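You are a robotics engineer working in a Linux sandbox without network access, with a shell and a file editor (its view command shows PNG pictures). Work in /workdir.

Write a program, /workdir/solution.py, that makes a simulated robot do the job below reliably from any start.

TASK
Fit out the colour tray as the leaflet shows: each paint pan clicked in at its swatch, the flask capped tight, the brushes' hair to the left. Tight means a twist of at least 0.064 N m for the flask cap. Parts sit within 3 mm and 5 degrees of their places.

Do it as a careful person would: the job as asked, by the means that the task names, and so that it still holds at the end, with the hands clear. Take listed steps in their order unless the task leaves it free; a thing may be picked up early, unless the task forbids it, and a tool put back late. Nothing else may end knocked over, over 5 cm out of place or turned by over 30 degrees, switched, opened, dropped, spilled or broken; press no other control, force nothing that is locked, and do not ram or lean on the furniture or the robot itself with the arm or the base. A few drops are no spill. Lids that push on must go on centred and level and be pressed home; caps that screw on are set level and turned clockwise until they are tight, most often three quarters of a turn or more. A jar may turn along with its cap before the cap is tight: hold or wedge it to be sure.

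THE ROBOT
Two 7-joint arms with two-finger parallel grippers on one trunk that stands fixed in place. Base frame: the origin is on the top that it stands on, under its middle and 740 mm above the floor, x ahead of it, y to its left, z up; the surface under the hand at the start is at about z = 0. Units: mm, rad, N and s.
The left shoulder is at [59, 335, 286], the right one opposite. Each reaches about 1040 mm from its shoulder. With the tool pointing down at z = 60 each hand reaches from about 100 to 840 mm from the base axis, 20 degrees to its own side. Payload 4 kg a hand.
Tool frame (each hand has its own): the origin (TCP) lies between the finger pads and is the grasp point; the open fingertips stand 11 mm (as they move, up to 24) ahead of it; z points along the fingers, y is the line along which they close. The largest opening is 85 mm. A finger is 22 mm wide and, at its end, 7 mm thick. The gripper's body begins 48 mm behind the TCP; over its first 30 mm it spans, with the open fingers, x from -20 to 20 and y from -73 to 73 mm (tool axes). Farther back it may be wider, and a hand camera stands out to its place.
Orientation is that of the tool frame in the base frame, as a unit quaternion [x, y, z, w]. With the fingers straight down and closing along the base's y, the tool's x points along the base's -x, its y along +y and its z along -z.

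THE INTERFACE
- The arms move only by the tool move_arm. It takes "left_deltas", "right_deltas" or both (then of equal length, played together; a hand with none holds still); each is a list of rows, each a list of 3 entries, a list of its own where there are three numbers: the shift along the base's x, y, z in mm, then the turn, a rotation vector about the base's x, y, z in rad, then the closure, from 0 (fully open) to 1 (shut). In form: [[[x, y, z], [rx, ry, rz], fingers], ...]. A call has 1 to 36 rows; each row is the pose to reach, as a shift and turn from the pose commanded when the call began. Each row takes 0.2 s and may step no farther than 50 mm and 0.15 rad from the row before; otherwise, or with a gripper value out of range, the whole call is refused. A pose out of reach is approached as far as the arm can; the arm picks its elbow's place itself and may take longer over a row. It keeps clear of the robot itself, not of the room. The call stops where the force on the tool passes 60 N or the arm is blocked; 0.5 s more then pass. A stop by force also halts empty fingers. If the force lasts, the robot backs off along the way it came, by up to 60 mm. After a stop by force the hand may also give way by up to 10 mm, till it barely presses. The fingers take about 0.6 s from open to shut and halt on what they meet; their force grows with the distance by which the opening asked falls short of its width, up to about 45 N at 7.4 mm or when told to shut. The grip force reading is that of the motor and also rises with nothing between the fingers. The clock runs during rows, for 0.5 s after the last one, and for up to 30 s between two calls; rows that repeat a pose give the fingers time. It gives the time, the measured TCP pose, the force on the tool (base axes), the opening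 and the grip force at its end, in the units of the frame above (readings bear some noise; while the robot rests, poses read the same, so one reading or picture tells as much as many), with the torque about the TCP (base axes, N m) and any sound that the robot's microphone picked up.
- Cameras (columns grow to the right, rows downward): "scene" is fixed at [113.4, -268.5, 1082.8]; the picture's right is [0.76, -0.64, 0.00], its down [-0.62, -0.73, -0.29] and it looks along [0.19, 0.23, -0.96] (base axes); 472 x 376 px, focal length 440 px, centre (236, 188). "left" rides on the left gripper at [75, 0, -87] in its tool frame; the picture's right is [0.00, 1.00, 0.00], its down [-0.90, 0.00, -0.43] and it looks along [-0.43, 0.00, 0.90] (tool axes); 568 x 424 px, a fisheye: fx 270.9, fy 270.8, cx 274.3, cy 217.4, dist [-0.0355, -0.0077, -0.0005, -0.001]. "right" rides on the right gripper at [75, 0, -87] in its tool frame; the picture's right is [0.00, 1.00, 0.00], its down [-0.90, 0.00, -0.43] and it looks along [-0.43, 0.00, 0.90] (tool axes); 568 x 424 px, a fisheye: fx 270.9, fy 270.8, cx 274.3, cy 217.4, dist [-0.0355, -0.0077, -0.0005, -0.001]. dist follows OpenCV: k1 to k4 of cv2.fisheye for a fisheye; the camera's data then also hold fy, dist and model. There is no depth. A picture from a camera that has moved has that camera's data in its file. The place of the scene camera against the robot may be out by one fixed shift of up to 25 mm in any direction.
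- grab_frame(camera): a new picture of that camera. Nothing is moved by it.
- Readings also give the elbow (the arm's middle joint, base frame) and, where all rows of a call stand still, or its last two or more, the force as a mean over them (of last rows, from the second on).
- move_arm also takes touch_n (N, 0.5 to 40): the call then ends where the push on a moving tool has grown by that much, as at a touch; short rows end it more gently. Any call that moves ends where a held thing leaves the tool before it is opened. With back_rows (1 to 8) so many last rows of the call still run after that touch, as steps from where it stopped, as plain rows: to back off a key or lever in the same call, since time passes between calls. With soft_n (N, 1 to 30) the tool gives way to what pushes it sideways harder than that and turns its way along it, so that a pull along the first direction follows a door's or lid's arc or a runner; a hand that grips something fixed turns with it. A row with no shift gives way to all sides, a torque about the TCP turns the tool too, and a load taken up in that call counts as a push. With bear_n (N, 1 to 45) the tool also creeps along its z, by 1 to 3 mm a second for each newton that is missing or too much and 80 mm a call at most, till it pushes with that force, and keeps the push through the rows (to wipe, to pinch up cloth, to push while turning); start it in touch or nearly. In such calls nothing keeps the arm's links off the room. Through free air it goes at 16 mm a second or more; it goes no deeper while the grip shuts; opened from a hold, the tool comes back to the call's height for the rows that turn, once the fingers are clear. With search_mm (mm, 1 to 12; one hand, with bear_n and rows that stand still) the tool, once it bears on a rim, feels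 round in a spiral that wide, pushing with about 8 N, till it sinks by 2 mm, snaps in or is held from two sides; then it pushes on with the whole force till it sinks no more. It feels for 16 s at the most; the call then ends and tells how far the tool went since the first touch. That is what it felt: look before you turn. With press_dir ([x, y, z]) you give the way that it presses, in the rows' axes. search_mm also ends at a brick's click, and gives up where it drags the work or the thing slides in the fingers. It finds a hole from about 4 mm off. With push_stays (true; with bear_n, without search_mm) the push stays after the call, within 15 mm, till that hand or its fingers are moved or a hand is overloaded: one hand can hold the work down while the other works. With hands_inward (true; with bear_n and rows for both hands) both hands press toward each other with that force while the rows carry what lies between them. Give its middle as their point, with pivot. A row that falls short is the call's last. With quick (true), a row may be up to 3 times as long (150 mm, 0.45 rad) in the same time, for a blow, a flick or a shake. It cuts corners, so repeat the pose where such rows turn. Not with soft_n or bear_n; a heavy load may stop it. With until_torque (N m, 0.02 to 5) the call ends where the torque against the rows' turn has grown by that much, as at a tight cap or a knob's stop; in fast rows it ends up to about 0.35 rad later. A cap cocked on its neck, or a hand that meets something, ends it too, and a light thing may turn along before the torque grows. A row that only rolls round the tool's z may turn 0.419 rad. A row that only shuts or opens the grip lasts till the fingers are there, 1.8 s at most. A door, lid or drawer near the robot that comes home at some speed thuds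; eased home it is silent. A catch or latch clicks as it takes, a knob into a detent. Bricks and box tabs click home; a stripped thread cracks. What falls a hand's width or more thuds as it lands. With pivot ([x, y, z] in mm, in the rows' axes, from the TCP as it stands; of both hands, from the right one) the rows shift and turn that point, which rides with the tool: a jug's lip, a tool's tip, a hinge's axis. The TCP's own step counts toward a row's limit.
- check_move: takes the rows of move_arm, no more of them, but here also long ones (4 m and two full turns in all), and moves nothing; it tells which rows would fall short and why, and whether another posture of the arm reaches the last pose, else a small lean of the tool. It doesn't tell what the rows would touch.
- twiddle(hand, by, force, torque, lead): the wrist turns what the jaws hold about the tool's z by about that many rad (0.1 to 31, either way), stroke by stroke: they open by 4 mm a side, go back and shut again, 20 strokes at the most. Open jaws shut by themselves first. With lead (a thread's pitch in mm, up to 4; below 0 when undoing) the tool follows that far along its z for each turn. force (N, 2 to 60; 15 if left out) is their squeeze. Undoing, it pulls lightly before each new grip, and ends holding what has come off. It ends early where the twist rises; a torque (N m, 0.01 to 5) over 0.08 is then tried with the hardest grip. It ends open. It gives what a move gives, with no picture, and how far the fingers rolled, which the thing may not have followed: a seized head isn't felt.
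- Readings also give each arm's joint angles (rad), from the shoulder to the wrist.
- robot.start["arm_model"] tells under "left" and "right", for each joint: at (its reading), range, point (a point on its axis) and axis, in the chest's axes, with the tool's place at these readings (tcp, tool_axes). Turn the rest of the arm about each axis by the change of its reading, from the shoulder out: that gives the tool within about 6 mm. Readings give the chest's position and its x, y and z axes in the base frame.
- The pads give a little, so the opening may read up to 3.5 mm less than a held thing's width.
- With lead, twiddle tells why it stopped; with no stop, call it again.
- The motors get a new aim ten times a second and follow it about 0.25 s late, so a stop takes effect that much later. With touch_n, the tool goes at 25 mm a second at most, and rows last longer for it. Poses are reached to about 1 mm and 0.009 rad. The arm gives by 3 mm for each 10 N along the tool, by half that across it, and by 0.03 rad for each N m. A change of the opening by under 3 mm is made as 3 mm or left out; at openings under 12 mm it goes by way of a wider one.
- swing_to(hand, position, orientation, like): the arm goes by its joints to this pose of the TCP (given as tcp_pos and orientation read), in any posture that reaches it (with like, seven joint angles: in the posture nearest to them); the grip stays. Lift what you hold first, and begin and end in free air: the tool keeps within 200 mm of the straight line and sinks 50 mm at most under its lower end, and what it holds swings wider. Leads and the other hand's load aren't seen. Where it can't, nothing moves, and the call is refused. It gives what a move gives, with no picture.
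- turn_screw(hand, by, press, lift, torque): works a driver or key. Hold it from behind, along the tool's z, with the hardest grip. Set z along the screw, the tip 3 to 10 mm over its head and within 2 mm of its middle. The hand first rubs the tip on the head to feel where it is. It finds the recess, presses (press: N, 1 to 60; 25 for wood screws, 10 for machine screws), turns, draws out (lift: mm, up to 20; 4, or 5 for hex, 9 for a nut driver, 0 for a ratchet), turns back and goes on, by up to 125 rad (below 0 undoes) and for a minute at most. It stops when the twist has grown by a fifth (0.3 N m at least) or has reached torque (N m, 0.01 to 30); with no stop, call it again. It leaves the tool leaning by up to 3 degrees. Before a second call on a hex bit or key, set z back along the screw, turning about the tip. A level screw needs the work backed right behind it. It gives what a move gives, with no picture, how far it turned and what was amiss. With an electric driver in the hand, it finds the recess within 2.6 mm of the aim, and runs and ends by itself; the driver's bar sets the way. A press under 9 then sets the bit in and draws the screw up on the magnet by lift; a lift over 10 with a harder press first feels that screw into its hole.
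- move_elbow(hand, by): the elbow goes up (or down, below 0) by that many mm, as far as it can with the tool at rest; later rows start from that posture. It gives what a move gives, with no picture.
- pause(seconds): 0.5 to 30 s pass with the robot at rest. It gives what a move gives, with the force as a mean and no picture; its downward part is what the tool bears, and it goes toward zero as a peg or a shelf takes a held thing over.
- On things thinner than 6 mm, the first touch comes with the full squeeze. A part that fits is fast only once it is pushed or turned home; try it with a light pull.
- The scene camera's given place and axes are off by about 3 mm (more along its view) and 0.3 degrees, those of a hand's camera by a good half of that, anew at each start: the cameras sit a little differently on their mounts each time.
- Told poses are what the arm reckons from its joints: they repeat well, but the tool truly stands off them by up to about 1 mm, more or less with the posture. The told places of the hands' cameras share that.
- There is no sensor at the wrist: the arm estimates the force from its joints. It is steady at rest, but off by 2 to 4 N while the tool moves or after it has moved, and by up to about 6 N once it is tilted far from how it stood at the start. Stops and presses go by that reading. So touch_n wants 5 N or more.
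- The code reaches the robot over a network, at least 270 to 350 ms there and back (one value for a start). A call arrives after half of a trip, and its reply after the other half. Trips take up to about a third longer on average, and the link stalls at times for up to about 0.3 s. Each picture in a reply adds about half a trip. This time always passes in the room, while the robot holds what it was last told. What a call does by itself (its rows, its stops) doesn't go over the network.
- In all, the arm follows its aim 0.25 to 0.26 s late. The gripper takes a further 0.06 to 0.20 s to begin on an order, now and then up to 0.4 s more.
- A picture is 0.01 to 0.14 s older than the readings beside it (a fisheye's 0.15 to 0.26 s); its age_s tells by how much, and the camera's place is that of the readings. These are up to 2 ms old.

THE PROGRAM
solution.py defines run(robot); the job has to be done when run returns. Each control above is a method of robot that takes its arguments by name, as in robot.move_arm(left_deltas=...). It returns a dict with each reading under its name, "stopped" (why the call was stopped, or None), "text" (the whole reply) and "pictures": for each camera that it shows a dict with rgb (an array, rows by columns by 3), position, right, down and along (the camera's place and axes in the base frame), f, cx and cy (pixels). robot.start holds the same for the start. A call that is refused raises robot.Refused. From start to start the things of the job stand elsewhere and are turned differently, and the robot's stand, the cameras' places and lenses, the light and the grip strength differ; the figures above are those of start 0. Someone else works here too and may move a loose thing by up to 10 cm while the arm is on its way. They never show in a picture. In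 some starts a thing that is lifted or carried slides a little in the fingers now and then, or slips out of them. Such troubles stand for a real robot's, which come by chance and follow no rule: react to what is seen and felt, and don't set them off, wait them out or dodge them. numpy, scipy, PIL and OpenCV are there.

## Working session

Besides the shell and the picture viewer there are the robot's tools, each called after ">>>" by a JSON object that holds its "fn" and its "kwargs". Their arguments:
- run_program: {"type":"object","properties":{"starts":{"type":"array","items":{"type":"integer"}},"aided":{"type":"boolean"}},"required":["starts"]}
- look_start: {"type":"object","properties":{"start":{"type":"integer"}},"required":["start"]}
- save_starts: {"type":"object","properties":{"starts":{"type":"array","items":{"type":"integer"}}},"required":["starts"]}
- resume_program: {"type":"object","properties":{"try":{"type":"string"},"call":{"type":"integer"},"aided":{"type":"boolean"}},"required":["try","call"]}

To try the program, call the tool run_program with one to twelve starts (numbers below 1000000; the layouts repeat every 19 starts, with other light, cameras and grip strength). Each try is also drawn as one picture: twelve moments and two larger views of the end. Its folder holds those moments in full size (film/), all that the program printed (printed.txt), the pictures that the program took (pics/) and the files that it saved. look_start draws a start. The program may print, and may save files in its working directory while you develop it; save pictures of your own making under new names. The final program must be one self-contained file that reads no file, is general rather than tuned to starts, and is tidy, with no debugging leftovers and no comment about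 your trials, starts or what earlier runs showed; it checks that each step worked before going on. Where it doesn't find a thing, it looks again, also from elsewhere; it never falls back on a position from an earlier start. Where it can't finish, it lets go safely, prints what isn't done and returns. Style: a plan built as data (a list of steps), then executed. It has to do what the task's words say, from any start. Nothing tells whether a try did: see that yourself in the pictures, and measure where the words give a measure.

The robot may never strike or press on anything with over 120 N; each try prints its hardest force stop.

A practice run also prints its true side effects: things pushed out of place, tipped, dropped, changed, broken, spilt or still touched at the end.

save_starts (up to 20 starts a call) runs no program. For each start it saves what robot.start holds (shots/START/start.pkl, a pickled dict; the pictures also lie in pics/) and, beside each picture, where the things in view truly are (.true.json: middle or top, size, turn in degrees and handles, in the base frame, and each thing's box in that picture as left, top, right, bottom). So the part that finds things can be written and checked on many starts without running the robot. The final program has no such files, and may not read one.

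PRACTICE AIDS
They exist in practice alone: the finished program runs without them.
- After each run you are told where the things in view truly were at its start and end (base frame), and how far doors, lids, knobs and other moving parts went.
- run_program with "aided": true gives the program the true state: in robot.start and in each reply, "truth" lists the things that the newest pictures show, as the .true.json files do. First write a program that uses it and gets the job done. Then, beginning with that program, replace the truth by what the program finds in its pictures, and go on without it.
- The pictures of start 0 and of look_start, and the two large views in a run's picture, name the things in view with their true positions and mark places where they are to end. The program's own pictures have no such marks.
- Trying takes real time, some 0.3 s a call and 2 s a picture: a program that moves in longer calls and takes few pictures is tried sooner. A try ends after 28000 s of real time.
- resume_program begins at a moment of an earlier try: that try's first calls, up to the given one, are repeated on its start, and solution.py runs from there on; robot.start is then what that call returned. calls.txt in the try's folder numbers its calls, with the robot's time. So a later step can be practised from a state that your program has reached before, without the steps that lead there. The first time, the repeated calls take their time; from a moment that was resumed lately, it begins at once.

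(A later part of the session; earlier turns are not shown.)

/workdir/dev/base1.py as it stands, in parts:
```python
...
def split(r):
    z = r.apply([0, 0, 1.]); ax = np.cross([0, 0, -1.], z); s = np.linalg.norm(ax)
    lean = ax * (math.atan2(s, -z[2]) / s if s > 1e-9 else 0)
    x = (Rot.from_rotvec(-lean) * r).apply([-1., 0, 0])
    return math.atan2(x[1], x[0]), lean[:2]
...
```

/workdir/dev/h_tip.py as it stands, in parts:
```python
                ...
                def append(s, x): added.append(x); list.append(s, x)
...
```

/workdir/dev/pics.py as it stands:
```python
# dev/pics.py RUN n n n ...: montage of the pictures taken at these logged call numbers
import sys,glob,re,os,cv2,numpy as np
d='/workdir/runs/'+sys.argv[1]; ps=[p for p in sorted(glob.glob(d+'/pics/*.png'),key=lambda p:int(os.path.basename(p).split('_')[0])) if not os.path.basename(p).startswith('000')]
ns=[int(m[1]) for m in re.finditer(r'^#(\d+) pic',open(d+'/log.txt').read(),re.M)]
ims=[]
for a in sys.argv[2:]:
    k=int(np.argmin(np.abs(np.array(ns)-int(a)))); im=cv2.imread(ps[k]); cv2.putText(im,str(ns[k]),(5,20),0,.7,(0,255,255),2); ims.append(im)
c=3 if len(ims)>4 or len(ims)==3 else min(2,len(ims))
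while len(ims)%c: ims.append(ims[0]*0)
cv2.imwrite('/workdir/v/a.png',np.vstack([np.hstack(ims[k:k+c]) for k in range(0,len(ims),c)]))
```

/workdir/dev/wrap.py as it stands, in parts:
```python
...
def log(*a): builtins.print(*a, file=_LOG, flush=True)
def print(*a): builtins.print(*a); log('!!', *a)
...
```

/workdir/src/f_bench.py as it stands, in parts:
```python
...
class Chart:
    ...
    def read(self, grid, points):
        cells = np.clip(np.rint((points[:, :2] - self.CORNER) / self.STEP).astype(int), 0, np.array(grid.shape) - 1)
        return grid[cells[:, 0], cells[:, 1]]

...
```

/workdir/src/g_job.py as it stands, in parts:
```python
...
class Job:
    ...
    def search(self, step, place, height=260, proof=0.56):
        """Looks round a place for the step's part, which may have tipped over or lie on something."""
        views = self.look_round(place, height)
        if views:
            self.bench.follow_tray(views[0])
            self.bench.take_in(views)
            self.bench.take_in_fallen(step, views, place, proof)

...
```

```bash
cd /workdir && python dev/pics.py 051_start4014 300 318 338 424 540 700; awk '/== flask cap/,/== red brush/' runs/051_start4018/log.txt | grep -v "check\|vias\|pic l\|pic r" | cut -c1-210 | head -60; grep "sits\|slid" runs/051_start4018/log.txt runs/051_start4014/log.txt | cut -c1-200
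```

```text
== flask cap cpu 52
#296 569.8 r 15  [ 459.6 -330.2  479.1] [-235.8    0.1] w 45.2 F [ 0.9 -0.1 -0.7] Mz -0.02   q [ 21  14  32  59  -7 108 -48]
   take [ 222.8 -289.9    0. ] 0.0 (25.5,) q1.16 5 left w 25.5 lean 0 direct
#298 575.8 l 24  [ 223.1 -290.1   53.5] [67.6 -0. ] w 39.2 F [ 0.3 -0.2  0.2] Mz 0.13   q [ 68  60 -17  57  16  64  28]
   sight ('[ 222.7 -289.1    0. ] 0.0', 'share 0.90', array([41., 37.,  7.]))
#300 578.2 l 2 {'touch_n': 12} [ 222.7 -289.4   26.5] [67.6  0. ] w 39.2 F [-0.4 -1.2  1.4] Mz 0.3   q [ 68  62 -17  58  16  61  28]
#301 579.4 l 1  [ 222.7 -289.5   27. ] [67.6  0. ] w 26.0 F [-0.5 -1.2  1.5] Mz 0.28   q [ 68  62 -17  58  16  61  28]
#303 583.9 l 16  [269.1 -27.5  97.6] [88.9 -0. ] w 26.0 F [-0.1 -1.6  1.5] Mz 0.22   q [ 49  31 -13 109  11  40  21]
   tray True share 0.94 seen 0.53 dz 0.9
   held [-0.4  0.  27. ] -> [-0.4  0.  27. ] part at [269.2 -27.1  70.6] 88.9 tray [329.9 -88.9   0. ] 89.6
#305 586.0 l 2 {'touch_n': 6} [270.6 -27.8  91.8] [89.9 -0. ] w 26.0 F [-0.9 -1.   0. ] Mz 0.14 stopped in row 2 (left hand): touch  q [ 50  32 -13 109  11  39  20]
#306 603.4 l 3 {'bear_n': 8, 'search_mm': 3.5} [270.9 -29.1  86.1] [89.2  0.3] w 26.0 F [0.2 1.4 6.2] Mz 0.21  ['the left tool went since the first touch: [0.2, -1.4, -5.0]'] q [ 49  32 -13 110  12  38  19]
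#307 664.1 l twiddle0 {'hand': 'left', 'by': 13, 'force': 25, 'torque': 0.128, 'lead': 2.5} [273.9 -28.5  94.1] [65.3 -0.2] w 39.6 F [ 0.7 -0.1  0.6] Mz 0.11  ['fingers rolled: 13.003', 'strokes: 6'] q [ 40  34
#308 713.5 l twiddle0 {'hand': 'left', 'by': 13, 'force': 25, 'torque': 0.128, 'lead': 2.5} [274.1 -28.8  97.6] [85.4  0.2] w 0.0 F [-0.1 -0.3  0.7] Mz 0.19 the grip shut on nothing ['fingers rolled: 9.076', 's
#309 714.8 l 1  [274.5 -28.6  98.5] [85.4  0.2] w 18.1 F [-0.4  0.4  2.3] Mz 0.17   q [ 42  33 -22 108  17  42  19]
#310 716.0 l 2  [274.7 -28.6  98.5] [79.8  0.1] w 18.1 F [0.8 0.1 2.8] Mz 0.18   q [ 41  33 -24 108  18  42  23]
#311 717.2 l 2  [275.  -28.8  98.7] [74.  0.] w 18.1 F [-0.5  0.5  2. ] Mz 0.13   q [ 40  33 -25 107  20  43  28]
#312 718.5 l 2  [274.7 -28.7  98.7] [68.7 -0. ] w 18.1 F [ 0.  -0.1  2.4] Mz 0.18   q [ 39  34 -27 107  21  43  32]
#313 719.7 l 2  [275.5 -28.9  98.7] [62.7 -0. ] w 18.1 F [-0.2  0.3  2.4] Mz 0.31   q [ 38  34 -28 107  22  44  37]
#314 721.0 l 1  [274.7 -28.6  98.9] [62.4  0.2] w 0.0 F [0.3 0.2 3.2] Mz 0.29   q [ 38  34 -29 107  22  43  37]
   twist 0.020
#315 723.3 l twiddle0 {'hand': 'left', 'by': 13, 'force': 25, 'torque': 0.128, 'lead': 2.5} [274.9 -28.4  99.2] [62.4  0.3] w 0.0 F [-0.2  0.1  1.2] Mz 0.3 the jaws are shut, and hold nothing ['fingers rolled: 
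#316 724.5 l 1  [274.8 -28.5  99.2] [62.4  0.3] w 18.1 F [-0.4 -0.1  0.1] Mz 0.31   q [ 38  34 -29 107  22  43  37]
#317 725.7 l 2  [274.7 -28.3  99.4] [56.9  0.3] w 18.1 F [-0.1  0.2  0. ] Mz 0.26   q [ 37  34 -30 107  24  44  41]
#318 726.9 l 2  [274.2 -28.5  99.5] [51.1  0.3] w 18.1 F [ 0.2 -1.1 -0.6] Mz 0.09   q [ 36  35 -32 107  25  44  46]
#319 728.1 l 2  [274.8 -28.7  99.3] [45.2  0.3] w 18.1 F [ 0.4 -0.4 -0.3] Mz 0.22   q [ 35  35 -33 107  26  45  50]
#320 729.4 l 2  [274.5 -28.4  99.2] [39.8  0.3] w 18.1 F [ 0.7 -0.1  0. ] Mz 0.18   q [ 34  36 -35 107  28  45  55]
#321 730.6 l 1  [274.5 -28.4  99.4] [39.3  0.3] w 0.0 F [1.  0.  1.1] Mz 0.12   q [ 34  36 -35 107  28  45  55]
   twist 0.060
#322 732.9 l twiddle0 {'hand': 'left', 'by': -13, 'force': 25, 'lead': -2.5} [274.5 -28.4  99.4] [39.3  0.3] w 0.0 F [1.3 0.1 0.9] Mz 0.13 the jaws are shut, and hold nothing ['fingers rolled: 0.0', 'strokes: 0
#323 734.4 l 1  [274.4 -28.4  99.3] [39.3  0.3] w 18.1 F [ 1.5 -0.3  0.6] Mz 0.15   q [ 34  36 -35 107  28  45  55]
   seat False above 3.1
!! flask cap: it could not be seated; trying again
#324 735.4 l 1  [275.1 -28.5 110.4] [39.4  0.4] w 18.1 F [ 0.7 -0.3 -0.8] Mz 0.0   q [ 33  35 -36 106  27  47  56]
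#325 737.2 l move_elbow0 {'hand': 'left', 'by': 150} [274.6 -28.5 109.8] [39.3  0.3] w 18.1 F [ 0.1 -1.   0.5] Mz 0.19  ['left hand out of reach, approached as far as the arm can: row 1'] q [ 46  31 -17 107  12
#327 739.0 l 3  [319.7 -23.9 168.3] [39.7  3.9] w 84.8 F [-0.7  0.4  0.4] Mz 0.15   q [ 35  28 -21  99   7  54  80]
#330 741.2 l 2  [344.3  -3.9 156.7] [39.7 15.5] w 84.8 F [-1.4  0.4  0.8] Mz 0.1   q [ 20  32 -27  99  -1  52  97]
#331 742.7 l move_elbow0 {'hand': 'left', 'by': 150} [344.7  -3.5 156.6] [39.8 15.5] w 84.8 F [-0.9  0.7  0.1] Mz -0.07  ['left hand out of reach, approached as far as the arm can: row 1'] q [ 27  30 -15  99  -
#332 743.9 l 2  [353.7  13.8 151.9] [39.6 21.1] w 84.8 F [-0.8  0.8  0.7] Mz 0.25   q [ 20  32 -18  99 -13  55 112]
#335 746.3 l 3  [320.5  13.4 167. ] [20.  8.] w 84.8 F [0.4 0.1 0.6] Mz -0.13   q [ 31  26 -18 102   0  54 110]
#336 747.4 l move_elbow0 {'hand': 'left', 'by': 150} [320.5  13.3 166.6] [20.1  8.1] w 84.8 F [0.4 0.1 0.4] Mz -0.12  ['left hand out of reach, approached as far as the arm can: row 1'] q [ 31  26 -18 102   0  
#337 749.4 l 5  [296.5 -20.  186.8] [-5.2 -9.4] w 84.8 F [ 1.1 -1.3  0.4] Mz 0.21   q [ 46  21 -19 106  20  50 107]
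#340 751.9 l 4  [ 294.5 -131.7  182.7] [-5.2 -7.5] w 84.8 F [-0.1 -1.1  0.1] Mz 0.29   q [ 55  33 -19  86  19  59 104]
#343 755.0 l 7  [374.9 -82.3 166.5] [40.1  5.7] w 84.8 F [-0.6 -0.3  0.3] Mz -0.09   q [ 41  36 -13  83   2  60  86]
   tray True share 0.97 seen 0.98 dz 0.0
   things red bru 514,-106 q97/6; blue br 477,-103 q107/6 MISSING ['flask cap']
   take [268.5 -25.6  57. ] 89.7 (25.5,) q0.85 4 left w 25.5 lean 0 direct
#346 762.1 l 8  [268.2 -24.6 111.7] [89.4 -0.2] w 38.4 F [ 0.2 -0.5  0. ] Mz 0.19   q [ 61  28   2 109  -1  41  32]
   sight ('[266.9 -19.4  57. ] 89.7', 'share 0.32', array([40., 38., -5.]))
#348 764.6 l 2 {'touch_n': 12} [266.9 -20.7  84.2] [89.9  0.2] w 38.4 F [-0.3 -0.9  5.1] Mz 0.38   q [ 60  31   1 112  -1  36  32]
#349 765.9 l 1  [268.1 -21.7  86.8] [89.8  0.4] w 26.7 F [ 0.4 -0.9  9. ] Mz 0.21   q [ 60  30   1 111  -1  36  32]
#351 768.4 l 6  [269.5 -27.2  97.3] [89.8 -0.3] w 26.5 F [-0.8 -0.3  0.7] Mz 0.38   q [ 61  30   3 109  -2  40  33]
   tray True share 0.93 seen 0.52 dz 0.5
   held [-2.3  0.  29.8] -> [-2.3  0.  29.8] part at [269.5 -24.8  67.5] 89.8 tray [329.8 -88.9   0. ] 89.6
#353 770.6 l 2 {'touch_n': 6} [269.8 -30.4  88.3] [89.4  0.2] w 26.5 F [-0.1  0.2  1.4] Mz 0.25 stopped in row 2 (left hand): touch  q [ 61  31   2 109  -2  38  33]
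#354 831.1 l twiddle0 {'hand': 'left', 'by': 13, 'force': 25, 'torque': 0.128, 'lead': 2.5} [272.2 -29.8  91.2] [64.7 -0.4] w 39.2 F [ 0.3  0.1 -0.4] Mz 0.2  ['fingers rolled: 13.003', 'strokes: 6'] q [ 44  33 
#355 858.3 l twiddle0 {'hand': 'left', 'by': 13, 'force': 25, 'torque': 0.128, 'lead': 2.5} [273.5 -29.7  96. ] [56.5  0.1] w 40.5 F [ 1.4 -0.2  6.7] Mz 0.06 the twist at the wrist rose to the torque asked for 
#356 859.6 l 1  [273.  -29.9  96.1] [56.5  0.1] w 18.8 F [0.3 0.4 7.3] Mz 0.13   q [ 40  33 -26 108  22  41  43]
#357 860.8 l 2  [273.  -30.   95.7] [50.6  0.3] w 18.8 F [-0.7 -0.7  5.5] Mz 0.05   q [ 39  34 -28 109  23  41  48]
#358 862.0 l 2  [273.  -30.   94.6] [44.9  0.2] w 19.2 F [-0.5 -1.1  5. ] Mz 0.28   q [ 38  34 -29 109  24  41  52]
runs/051_start4018/log.txt:   sits flask 0 5
runs/051_start4018/log.txt:   slid red brush False [1.6 1.4 1.3 1.6 1.7 1.6]
runs/051_start4018/log.txt:   slid blue brush False [-0.2 -0.1  0.3 -0.6  0.1  0.6  1.2  0.1]
runs/051_start4018/log.txt:   slid red brush False [1.4 1.2 1.5 1.4 1.8]
runs/051_start4018/log.txt:   slid blue brush False [-0.1 -0.2 -0.1 -0.1  0.1]
runs/051_start4014/log.txt:   slid red brush False [0.5 0.6 0.5 0.1 0.6 1.2 0.7 0.2 2.  2.5]
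runs/051_start4014/log.txt:   slid blue brush False [0.4 0.6 0.1 0.2 0.8 0.4 2.5]
runs/051_start4014/log.txt:   slid red brush True [2.6 2.9 2.7 2.  2.  1.9 3.  3.3]
runs/051_start4014/log.txt:   slid blue brush True [2.  2.1 2.  3.7 3.9 3.4]
```

View /workdir/v/a.png

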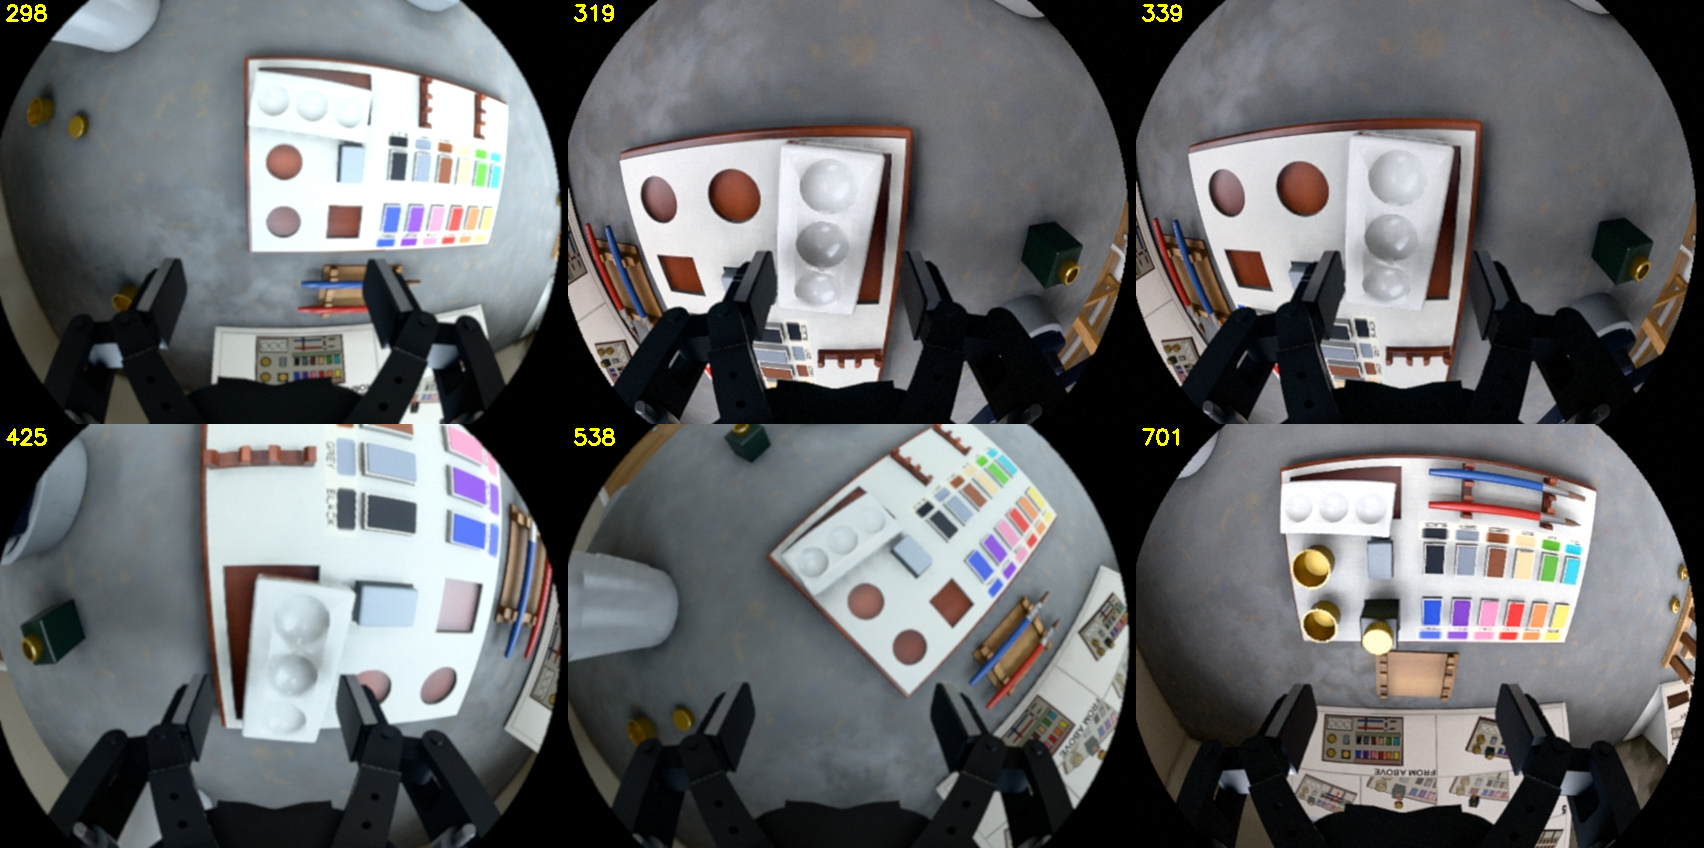

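```bash
cd /workdir && python - <<'E'
import glob,re,os,cv2,numpy as np
d='runs/051_start4018'; ps=[p for p in sorted(glob.glob(d+'/pics/*.png'),key=lambda p:int(os.path.basename(p).split('_')[0])) if not os.path.basename(p).startswith('000')]
ns=[int(m[1]) for m in re.finditer(r'^#(\d+) pic',open(d+'/log.txt').read(),re.M)]
ims=[]
for a in (299,304,328,333,338,344,347,352,405,415,600,630):
    k=int(np.argmin(np.abs(np.array(ns)-a))); im=cv2.imread(ps[k])[70:330,134:434]; im=cv2.resize(im,None,fx=1.3,fy=1.3,interpolation=cv2.INTER_CUBIC); cv2.putText(im,str(ns[k]),(5,20),0,.7,(0,255,255),2); ims.append(im)
cv2.imwrite('v/a.png',np.vstack([np.hstack(ims[k:k+4]) for k in range(0,12,4)]))
E
grep -h "twiddle" runs/03[4-7]*/log.txt runs/04*/log.txt runs/051*/log.txt | sed "s/.*2.5} //" | awk '{print}' | cut -c1-150 | sed 's/the twist at the wrist rose to the torque asked for/T/' | awk 'NR%6==0' | head -12; python - <<'E'
import re,glob,numpy as np
for d in sorted(glob.glob('runs/03[4-7]*')+glob.glob('runs/04[358]*')+glob.glob('runs/051*')):
    L=[l for l in open(d+'/log.txt') if 'check' not in l and 'vias' not in l]
    for i,l in enumerate(L):
        if 'twiddle' in l and "'by': 13" in l and 'twiddle' not in L[i-1] and not L[i-1].startswith('   twist'):
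            P=lambda l: np.array(re.search(r'\[([^]]*)\] \[',l)[1].split(),float)
            j=next(k for k in range(i,0,-1) if L[k].startswith('   held')); hz=float(re.findall(r'\[([^]]*)\]',L[j])[1].split()[2])
            g=56+hz; tw=next(x for x in L[i:] if x.startswith('   twist')).split()[1]
            print(d[5:].replace('_start',' '),'touch %.1f'%(P(L[j+1])[2]-g),('S %.1f %s'%(P(L[j+2])[2]-g,'sank' if 'sank' in L[j+2] else 'NO')) if i>j+2 else '','end %.1f xy %.1f'%(P(l)[2]-g,np.hypot(*(P(l)-P(L[i-1]))[:2])),re.search(r'rolled: ([\d.]+)',l)[1],'w',re.search(r' w (\S+)',L[i+1])[1],tw,end=' | ')
E
```

```text
[396.9 -74.6  83.5] [-217.9   -0.1] w 38.9 F [-0.5  0.   0.4] Mz -0.09 T ['fingers rolled: 9.233', '
[ 354.8 -161.8   83.2] [-224.3    0.3] w 38.9 F [ 0.1 -0.7  0.9] Mz -0.01 T ['fingers rolled: 9.146'
[274.1 -30.3  83. ] [75.5 -0.8] w 38.9 F [ 0.8  0.  -0.3] Mz -0.12 T ['fingers rolled: 9.547', 'stro
[ 363.4 -160.9   82.2] [-217.3    0. ] w 38.9 F [-1.1  0.6 -0.1] Mz -0.1 T ['fingers rolled: 9.163',
[389.   41.3  83.9] [-223.5    0.3] w 38.7 F [0.3 0.3 0. ] Mz -0.17 T ['fingers rolled: 9.233', 'str
[312.8  39.3  81.4] [-123.    -0.3] w 38.6 F [0.2 3.3 1.7] Mz -0.08 T ['fingers rolled: 9.233', 'str
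[ 363.8 -162.8   83.6] [-222.7    0.3] w 38.7 F [-0.7 -0.9  1.1] Mz 0.0 T ['fingers rolled: 9.163', 
[398.4 -34.   83.2] [-218.4   -0.8] w 38.7 F [-0.7 -1.  -0.9] Mz -0.01 T ['fingers rolled: 9.233', '
[274.5 -28.4  99.4] [39.3  0.3] w 0.0 F [1.3 0.1 0.9] Mz 0.13 the jaws are shut, and hold nothing ['fingers rolled: 0.0', 'strokes: 0'] q [ 34  36 -35
034 2033 touch 9.6 S 3.3 sank end 1.1 xy 1.7 9.163 w 25.6 0.400 | 034 2034 touch 3.6  end 0.5 xy 1.1 9.268 w 25.5 0.380 | 034 2035 touch 3.2  end 0.4 xy 1.0 9.233 w 26.0 0.230 | 034 2036 touch -2.6  end -3.0 xy 0.3 0.332 w 25.7 0.130 | 034 2036 touch 9.6 S 2.8 sank end 0.9 xy 0.5 9.233 w 25.7 0.280 | 034 2037 touch 3.1  end 0.3 xy 0.9 9.338 w 25.8 0.440 | 034 2038 touch 3.4  end 0.5 xy 0.8 9.547 w 25.7 0.330 | 034 2039 touch 3.3  end 0.1 xy 0.9 9.233 w 25.5 0.190 | 034 2040 touch 10.2 S 3.4 sank end 1.1 xy 1.9 9.46 w 26.0 0.280 | 035 1001 touch 3.3  end 1.8 xy 2.3 9.233 w 25.9 0.180 | 035 1022 touch 3.2  end 0.5 xy 1.3 9.146 w 25.6 0.140 | 035 1029 touch 3.1  end -0.1 xy 0.4 9.233 w 26.0 0.310 | 035 1033 touch 3.2  end -0.3 xy 0.5 9.355 w 25.5 0.240 | 035 1059 touch 2.9  end 0.8 xy 0.4 9.372 w 25.6 0.500 | 035 11 touch 3.3  end 0.7 xy 1.7 9.233 w 25.6 0.310 | 036 2041 touch 3.0  end 0.9 xy 2.0 9.233 w 25.6 0.260 | 036 2042 touch 3.3  end 0.5 xy 1.0 9.547 w 25.5 0.380 | 036 2043 touch 3.2  end 0.6 xy 0.5 9.233 w 25.9 0.280 | 036 2044 touch 3.6  end 0.3 xy 0.9 9.25 w 25.6 0.290 | 036 2045 touch 3.5  end 1.4 xy 0.6 9.338 w 25.5 0.400 | 036 2046 touch 3.2  end 0.3 xy 1.3 9.233 w 26.0 0.330 | 036 2047 touch 3.1  end 2.6 xy 0.3 9.355 w 25.5 0.460 | 036 2048 touch 3.4  end -0.4 xy 1.4 9.163 w 26.0 0.130 | 037 2049 touch 9.5 S 3.5 sank end 1.1 xy 1.3 9.25 w 25.5 0.240 | 037 2050 touch 3.3  end 0.9 xy 0.8 9.355 w 25.6 0.560 | 037 2051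 touch 9.2 S -0.1 NO end -1.8 xy 2.1 9.163 w 25.6 0.190 | 037 2052 touch 3.3  end 0.3 xy 0.8 9.163 w 25.5 0.300 | 037 2053 touch 3.6  end 0.8 xy 0.5 9.268 w 25.6 0.250 | 037 2054 touch 3.2  end 1.1 xy 0.9 9.233 w 25.9 0.220 | 037 2055 touch 3.2  end 1.3 xy 0.9 9.442 w 25.6 0.300 | 037 2056 touch 3.0  end 0.0 xy 0.7 9.495 w 25.5 0.210 | 037 2057 touch 3.4  end 0.5 xy 0.5 9.442 w 25.5 0.320 | 037 2058 touch 3.4  end 0.4 xy 1.0 9.25 w 26.0 0.230 | 043 3006 touch 3.4  end 1.4 xy 0.5 9.338 w 26.0 0.360 | 043 3013 touch 9.3 S 2.2 NO end -0.4 xy 0.5 9.233 w 25.7 0.300 | 043 3027 touch 3.3  end 0.8 xy 2.3 9.233 w 25.5 0.300 | 043 3069 touch 3.0  end 0.8 xy 2.8 9.25 w 25.9 0.240 | 045 22 touch 8.8 S 0.9 NO end -1.3 xy 0.7 9.442 w 25.5 0.330 | 048 4001 touch 3.4  end 1.8 xy 1.3 9.233 w 25.7 0.260 | 048 4003 touch 3.3  end 0.4 xy 0.4 9.233 w 25.9 0.330 | 048 4005 touch 3.3  end 0.6 xy 0.4 9.163 w 25.5 0.280 | 051 4010 touch 9.1 S 0.9 NO end -1.4 xy 1.3 9.233 w 25.6 0.450 | 051 4011 touch 3.3  end 0.7 xy 0.9 9.233 w 26.0 0.220 | 051 4012 touch 3.0  end 0.6 xy 1.1 9.233 w 25.7 0.380 | 051 4013 touch 3.4  end 0.2 xy 1.2 9.617 w 26.0 0.170 | 051 4014 touch 10.2 S 4.1 sank end 1.8 xy 2.5 9.442 w 25.6 0.360 | 051 4015 touch 3.0  end 0.8 xy 0.7 9.233 w 25.5 0.220 | 051 4016 touch 3.2  end -0.2 xy 0.3 9.198 w 26.1 0.430 | 051 4017 touch 7.7 S 2.0 NO end -0.3 xy 1.0 9.25 w 25.9 0.340 | 051 4018 touch 8.8 S 3.1 NO end 11.1 xy 3.1 13.003 w 0.0 0.020 | 051 4018 touch 2.5  end 5.4 xy 2.5 13.003 w 40.5 0.100 | 051 4024 touch 3.3  end 0.7 xy 1.7 9.268 w 25.9 0.330 | 051 4043 touch 2.9  end 0.1 xy 0.7 9.268 w 25.9 0.140 | 051 4062 touch 3.4  end 0.8 xy 0.5 9.163 w 25.9 0.310 | 
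```

View /workdir/v/a.png

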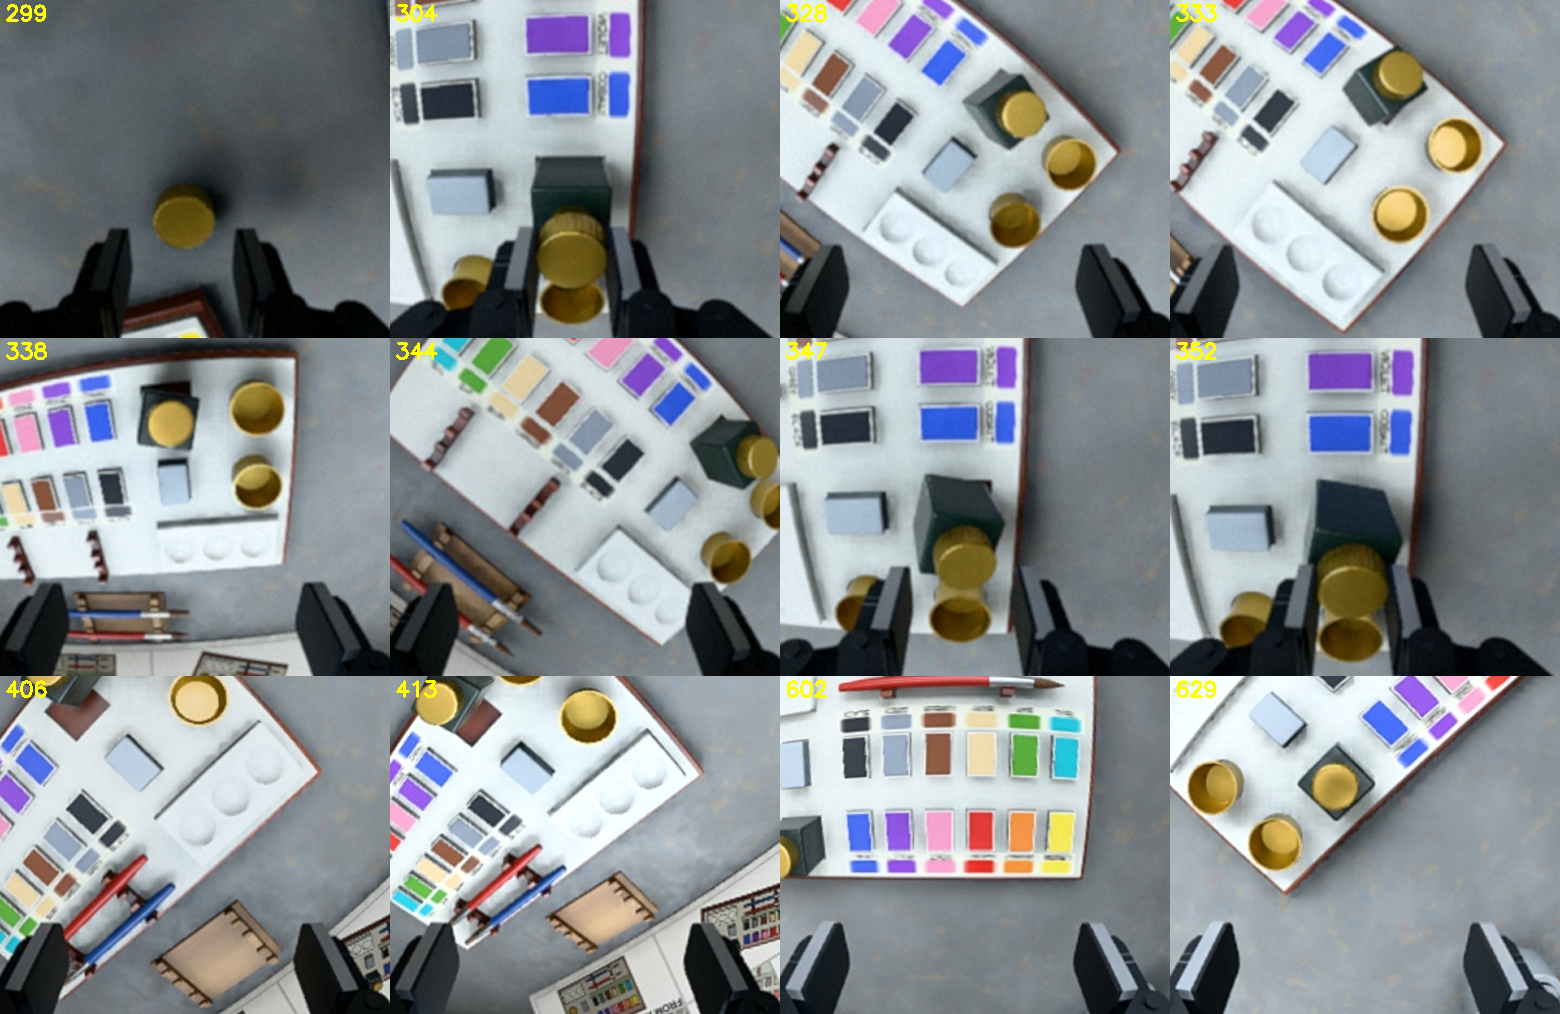

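```bash
cd /workdir; sed -n 215,306p src/d_find.py; awk '/== inspect/,0' runs/051_start4018/log.txt | grep "fallen\|take\|==\|sight" | cut -c1-150; grep -n "def run_pics" -A22 dev/lib.py
```

```text
                                      np.column_stack([margin, margin]))
                               for a in np.linspace(0, 2 * math.pi, self.WAYS, endpoint=False)])

    def peaks(self, size, scale, least, tilt=0.0, allowed=True):
        """Rows of score (up to 1), cell and turn where a circle or rectangle of this size lies on the edges."""
        radius, (depth, rows, columns) = np.linalg.norm(size) / 2, self.shape
        ring, symmetry = outline(0, size, spacing=radius / 4), 4 if size[0] == size[-1] else 2
        count = 1 if len(size) == 1 else int(2 * radius / symmetry) * (2 if size[0] > 5 * size[1] else 1)
        yaws = np.linspace(0, 2 * math.pi / symmetry, count, endpoint=False)
        tilts = [np.arange(-n, n + 1) * tilt / max(n, 1) for n in (int(size[k] * tilt / 10) for k in (0, -1))]
        turns = Rot.from_euler('ZYX', list(itertools.product(yaws, *tilts)))
        points, normals = (np.einsum('tij,pj->tpi', turns.as_matrix(), ring[:, k:k + 3]) for k in (0, 3))
        cells = np.rint(points * scale).astype(int)[..., ::-1] + self.margin
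        ways = np.rint(np.arctan2(normals[..., 1], normals[..., 0]) / math.pi * self.WAYS).astype(int) % self.WAYS
        handicaps = (15 * len(ring) * np.linalg.norm(turns.apply(UP)[:, :2], axis=1)).astype(np.int16)
        best = np.zeros(self.shape, np.int16)
        for handicap, *shape in zip(handicaps, ways, cells):
            parts = (self.edges[way, a:a + depth, b:b + rows, c:c + columns] for way, (a, b, c) in zip(*shape))
            best = np.maximum(best, sum(parts) - handicap)
        best *= allowed
        top = best.max(0)
        for row, column in np.argwhere((top > 100 * least * len(ring)) & (top >= cv2.dilate(top, np.ones((13, 13))))):
            cell = best[:, row, column].argmax(), row, column
            sums = self.edges[(ways, *np.moveaxis(cells + cell, 2, 0))].sum(1) - handicaps
            yield sums.max() / (100 * len(ring)), cell, turns[sums.argmax()]


def find_parts(view, kinds, skip):
    """All things of these kinds whose outlines show on the table, but for those at places to skip."""
    step, level, found = 1.7, 11, []
    image, valid, points = view.from_above(view.place + 90 * view.axes[2], 400, level, step)
    grid = EdgeGrid(edge_vectors(image, valid)[:, None], (0, 45, 45))
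    for kind in kinds:
        zoom = (view.place[2] - level) / (view.place[2] - kind.edges[0, 2])
        for score, (_, row, column), turn in grid.peaks(kind.size, min(zoom, 1.3) / step, 0.55):
            pose = Pose((view.place + (points[row, column] - view.place) / zoom) * [1, 1, 0], turn)
            if not skip(pose.place) and appearance(view, kind, pose)[1]:
                found.append(sight(view, kind, pose, score=score))
    return list(filter(None, found))


def brass_share(views, kind, pose):
    """How much of the room that a thing would take up is brass, in all the views together."""
    points = pose.at(patch(kind.height / 2, (0.7 * kind.size[0], 0.7 * kind.size[-1])))
    hue, saturation, _ = hsv(np.vstack([np.ones(3)] + [view.colours(points) / view.grey for view in views]))
    return np.mean((33 < hue) & (hue < 60) & (saturation > 0.4))


def find_fallen(views, middle, kinds, heights):
    """Things of these kinds near a place, level or tilted, that stand out over the known heights in all the views."""
    step, rise, vectors = 1.7, 3.0, []
    levels = np.arange(rise, 76, rise)[:, None, None]
    for z in levels.ravel():
        images, valid, (points, *_) = zip(*(view.from_above(middle, 130, z, step) for view in views))
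        vectors.append(sum(map(edge_vectors, images, valid)) / np.maximum(4, sum(valid)))
    known = heights(points.reshape(-1, 3)).reshape(points.shape[:2])
    grid = EdgeGrid(np.stack(vectors, 1) * (levels > known + 3), (11, 34, 34))
    for kind in kinds:
        size, top = ((100, 8), (25, 0, 5)) if kind is BRUSH else (kind.size, kind.height * UP)
        peaks = grid.peaks(size, 1 / np.array([step, step, rise]), 0.3, 24 * DEG, levels > known + kind.height - 8)
        for (score, (level, row, column), turn), way in itertools.product(peaks, (0, math.pi)):
            face = Pose(np.array([*points[row, column, :2], levels[level, 0, 0]]), turn * about_z(way))
            pose = raised(Pose(face.at(-np.array(top)), face.turn), max(known[row, column] - 3, 0.1))
            tints, likely = zip(*(appearance(view, kind, pose) for view in views))
            if sum(likely) > 1:
                brass = max(0.0, brass_share(views, kind, pose) - 0.7) if kind.name in ('cup', 'cap') else 0.0
                tint = np.median([tint for tint in tints if tint is not None], 0)
                yield Sighting(kind, pose, tint, score, 0, score + brass - 0.03 * likely.count(False))


def find_brushes(view):
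    """Red and blue handles of a brush's length that have hair at one end, on their wooden rack or on the table."""
    step = 1.5
    image, valid, points = view.from_above(view.place + 90 * view.axes[2], 400, 16, step)
    hue, saturation, _ = cv2.split(cv2.cvtColor(image / view.grey, cv2.COLOR_RGB2HSV))
    found = []
    for wanted, tolerance in ((0, 11), (218, 20)):
        mask = valid & (np.abs(wrap(hue - wanted, 360)) < tolerance) & (saturation > 0.4)
        mask = cv2.morphologyEx(mask.astype(np.uint8), cv2.MORPH_CLOSE, np.ones((3, 3)))
        for contour in cv2.findContours(mask, cv2.RETR_EXTERNAL, cv2.CHAIN_APPROX_NONE)[0]:
            thickness, length = step * np.sort(cv2.minAreaRect(contour)[1])
            if 80 < length < 120 and thickness < 16:
                rim = points[contour[:, 0, 1], contour[:, 0, 0]]
                axis = np.linalg.svd(rim - rim.mean(0), full_matrices=False)[2][0]
                beside = view.sample(view.pixels(rim[None] + 10 * np.cross(axis, UP) * [[[-1]], [[1]]]))
                level = RACK if np.median(hsv(beside.reshape(-1, 3) / view.grey)[1]) > 0.18 else 0.0
                middle = rim.mean(0) + (rim.mean(0) - view.place) * (RACK - level) / (view.place[2] - 16)
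                poses = [Pose.flat(*(middle - 24 * way)[:2], level, heading(way)) for way in (axis, -axis)]
                found.append(clearest(sight(view, BRUSH, pose, (3, 3, 1)) for pose in poses))
    return list(filter(None, found))


== inspect cpu 60
== flask cpu 65
   fallen 5 views at [270.1 -27.1  14. ] None
   fallen 5 views at [440.1 -27.1  14. ] None
   fallen 5 views at [355.1 120.1  14. ] None
   fallen 5 views at [185.1 120.1  14. ] None
   fallen 5 views at [100.1 -27.1  14. ] None
   fallen 5 views at [ 185.1 -174.3   14. ] None
   fallen 5 views at [ 355.1 -174.3   14. ] None
   fallen 5 views at [270.1 -27.1  14. ] ('[252.3 -12.6  18. ] 7.5', (34, 34), 42, '0.53', 'tilt 0')
   take [252.3 -12.6  18. ] 7.5 (40, 40) q0.78R 4 right w 40 lean 0 staged
   fallen 5 views at [180. 100.   0.] None
   take [181.7  96.    0. ] 29.5 (34, 34) q0.74 4 right w 34 lean 0 direct
   sight ('[179.6  99.2   0. ] 29.6', 'share 0.49', array([ 10.,  22., -43.]))
== inspect cpu 124
32:def run_pics(run):
33-    """every picture of a full run: dict(n, side, view, step, tag, thing pose, truth)"""
34-    d='/workdir/runs/'+run; L=open(d+'/log.txt').read().split('\n'); ps=[p for p in sorted(glob.glob(d+'/pics/*.png'),key=lambda p:int(os.path.basename(p).split('_')[0])) if not os.path.basename(p).startswith('000')]
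35-    m=[l for l in L if l.startswith('   mounts')][0]; ms=[np.array(eval(x)) for x in re.findall(r'array\((\[[^]]*\])\)',m)]
36-    out=[]; step=None; w={'r':85,'l':85}; take=None; tray=None
37-    for i,l in enumerate(L):
38-        if l.startswith('== '): step=l[3:].split(' cpu')[0]
39-        if l.startswith('   take'): t=re.findall(r'-?[\d.]+',l); take=Pose.flat(*map(float,t[:3]),float(t[3])*DEG)
40-        g=re.match(r'#\d+ [\d.]+ ([lr]) .* w ([\d.]+) F',l)
41-        if g: w[g[1]]=float(g[2])
42-        g=re.match(r'#(\d+) pic (\w+) ?(.*)',l)
43-        if g:
44-            side=g[2]; v=View(loadpic(ps[len(out)]),w[side[0]],ms[side=='left']); v.path=ps[len(out)]
45-            tag='pick' if L[i+1].startswith('   sight') else 'held' if L[i+2].startswith('   held') else 'look'
46-            out.append(dict(run=run,n=int(g[1]),side=side,view=v,step=step,tag=tag,take=take,truth=[dict(zip(('name','centre','yaw','tilt'),t)) for t in (eval(g[3]) if g[3] else []) if 'colour' not in t[0]],next=L[i+1:i+3]))
47-    return out
48-def kind_of(step): return next(s.kind for s in make_plan(list(PAINTS)) if s.name==step)
49-def crop(view,pose,kind,half=70,z=3,draw=True):
50-    c=view.pixels(pose.at([0,0,kind.height])); im=view.picture['rgb'][:,:,::-1]
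51-    M=np.array([[z,0,z*(half-c[0])],[0,z,z*(half-c[1])]],float); o=cv2.warpAffine(np.ascontiguousarray(im),M,(2*half*z,2*half*z),flags=cv2.INTER_CUBIC)
52-    if draw:
53-        for p in view.pixels(pose.at(kind.edges[:,:3])): cv2.circle(o,tuple(np.rint((p-c+half)*z).astype(int)),1,(255,0,255),-1)
54-    return o
```

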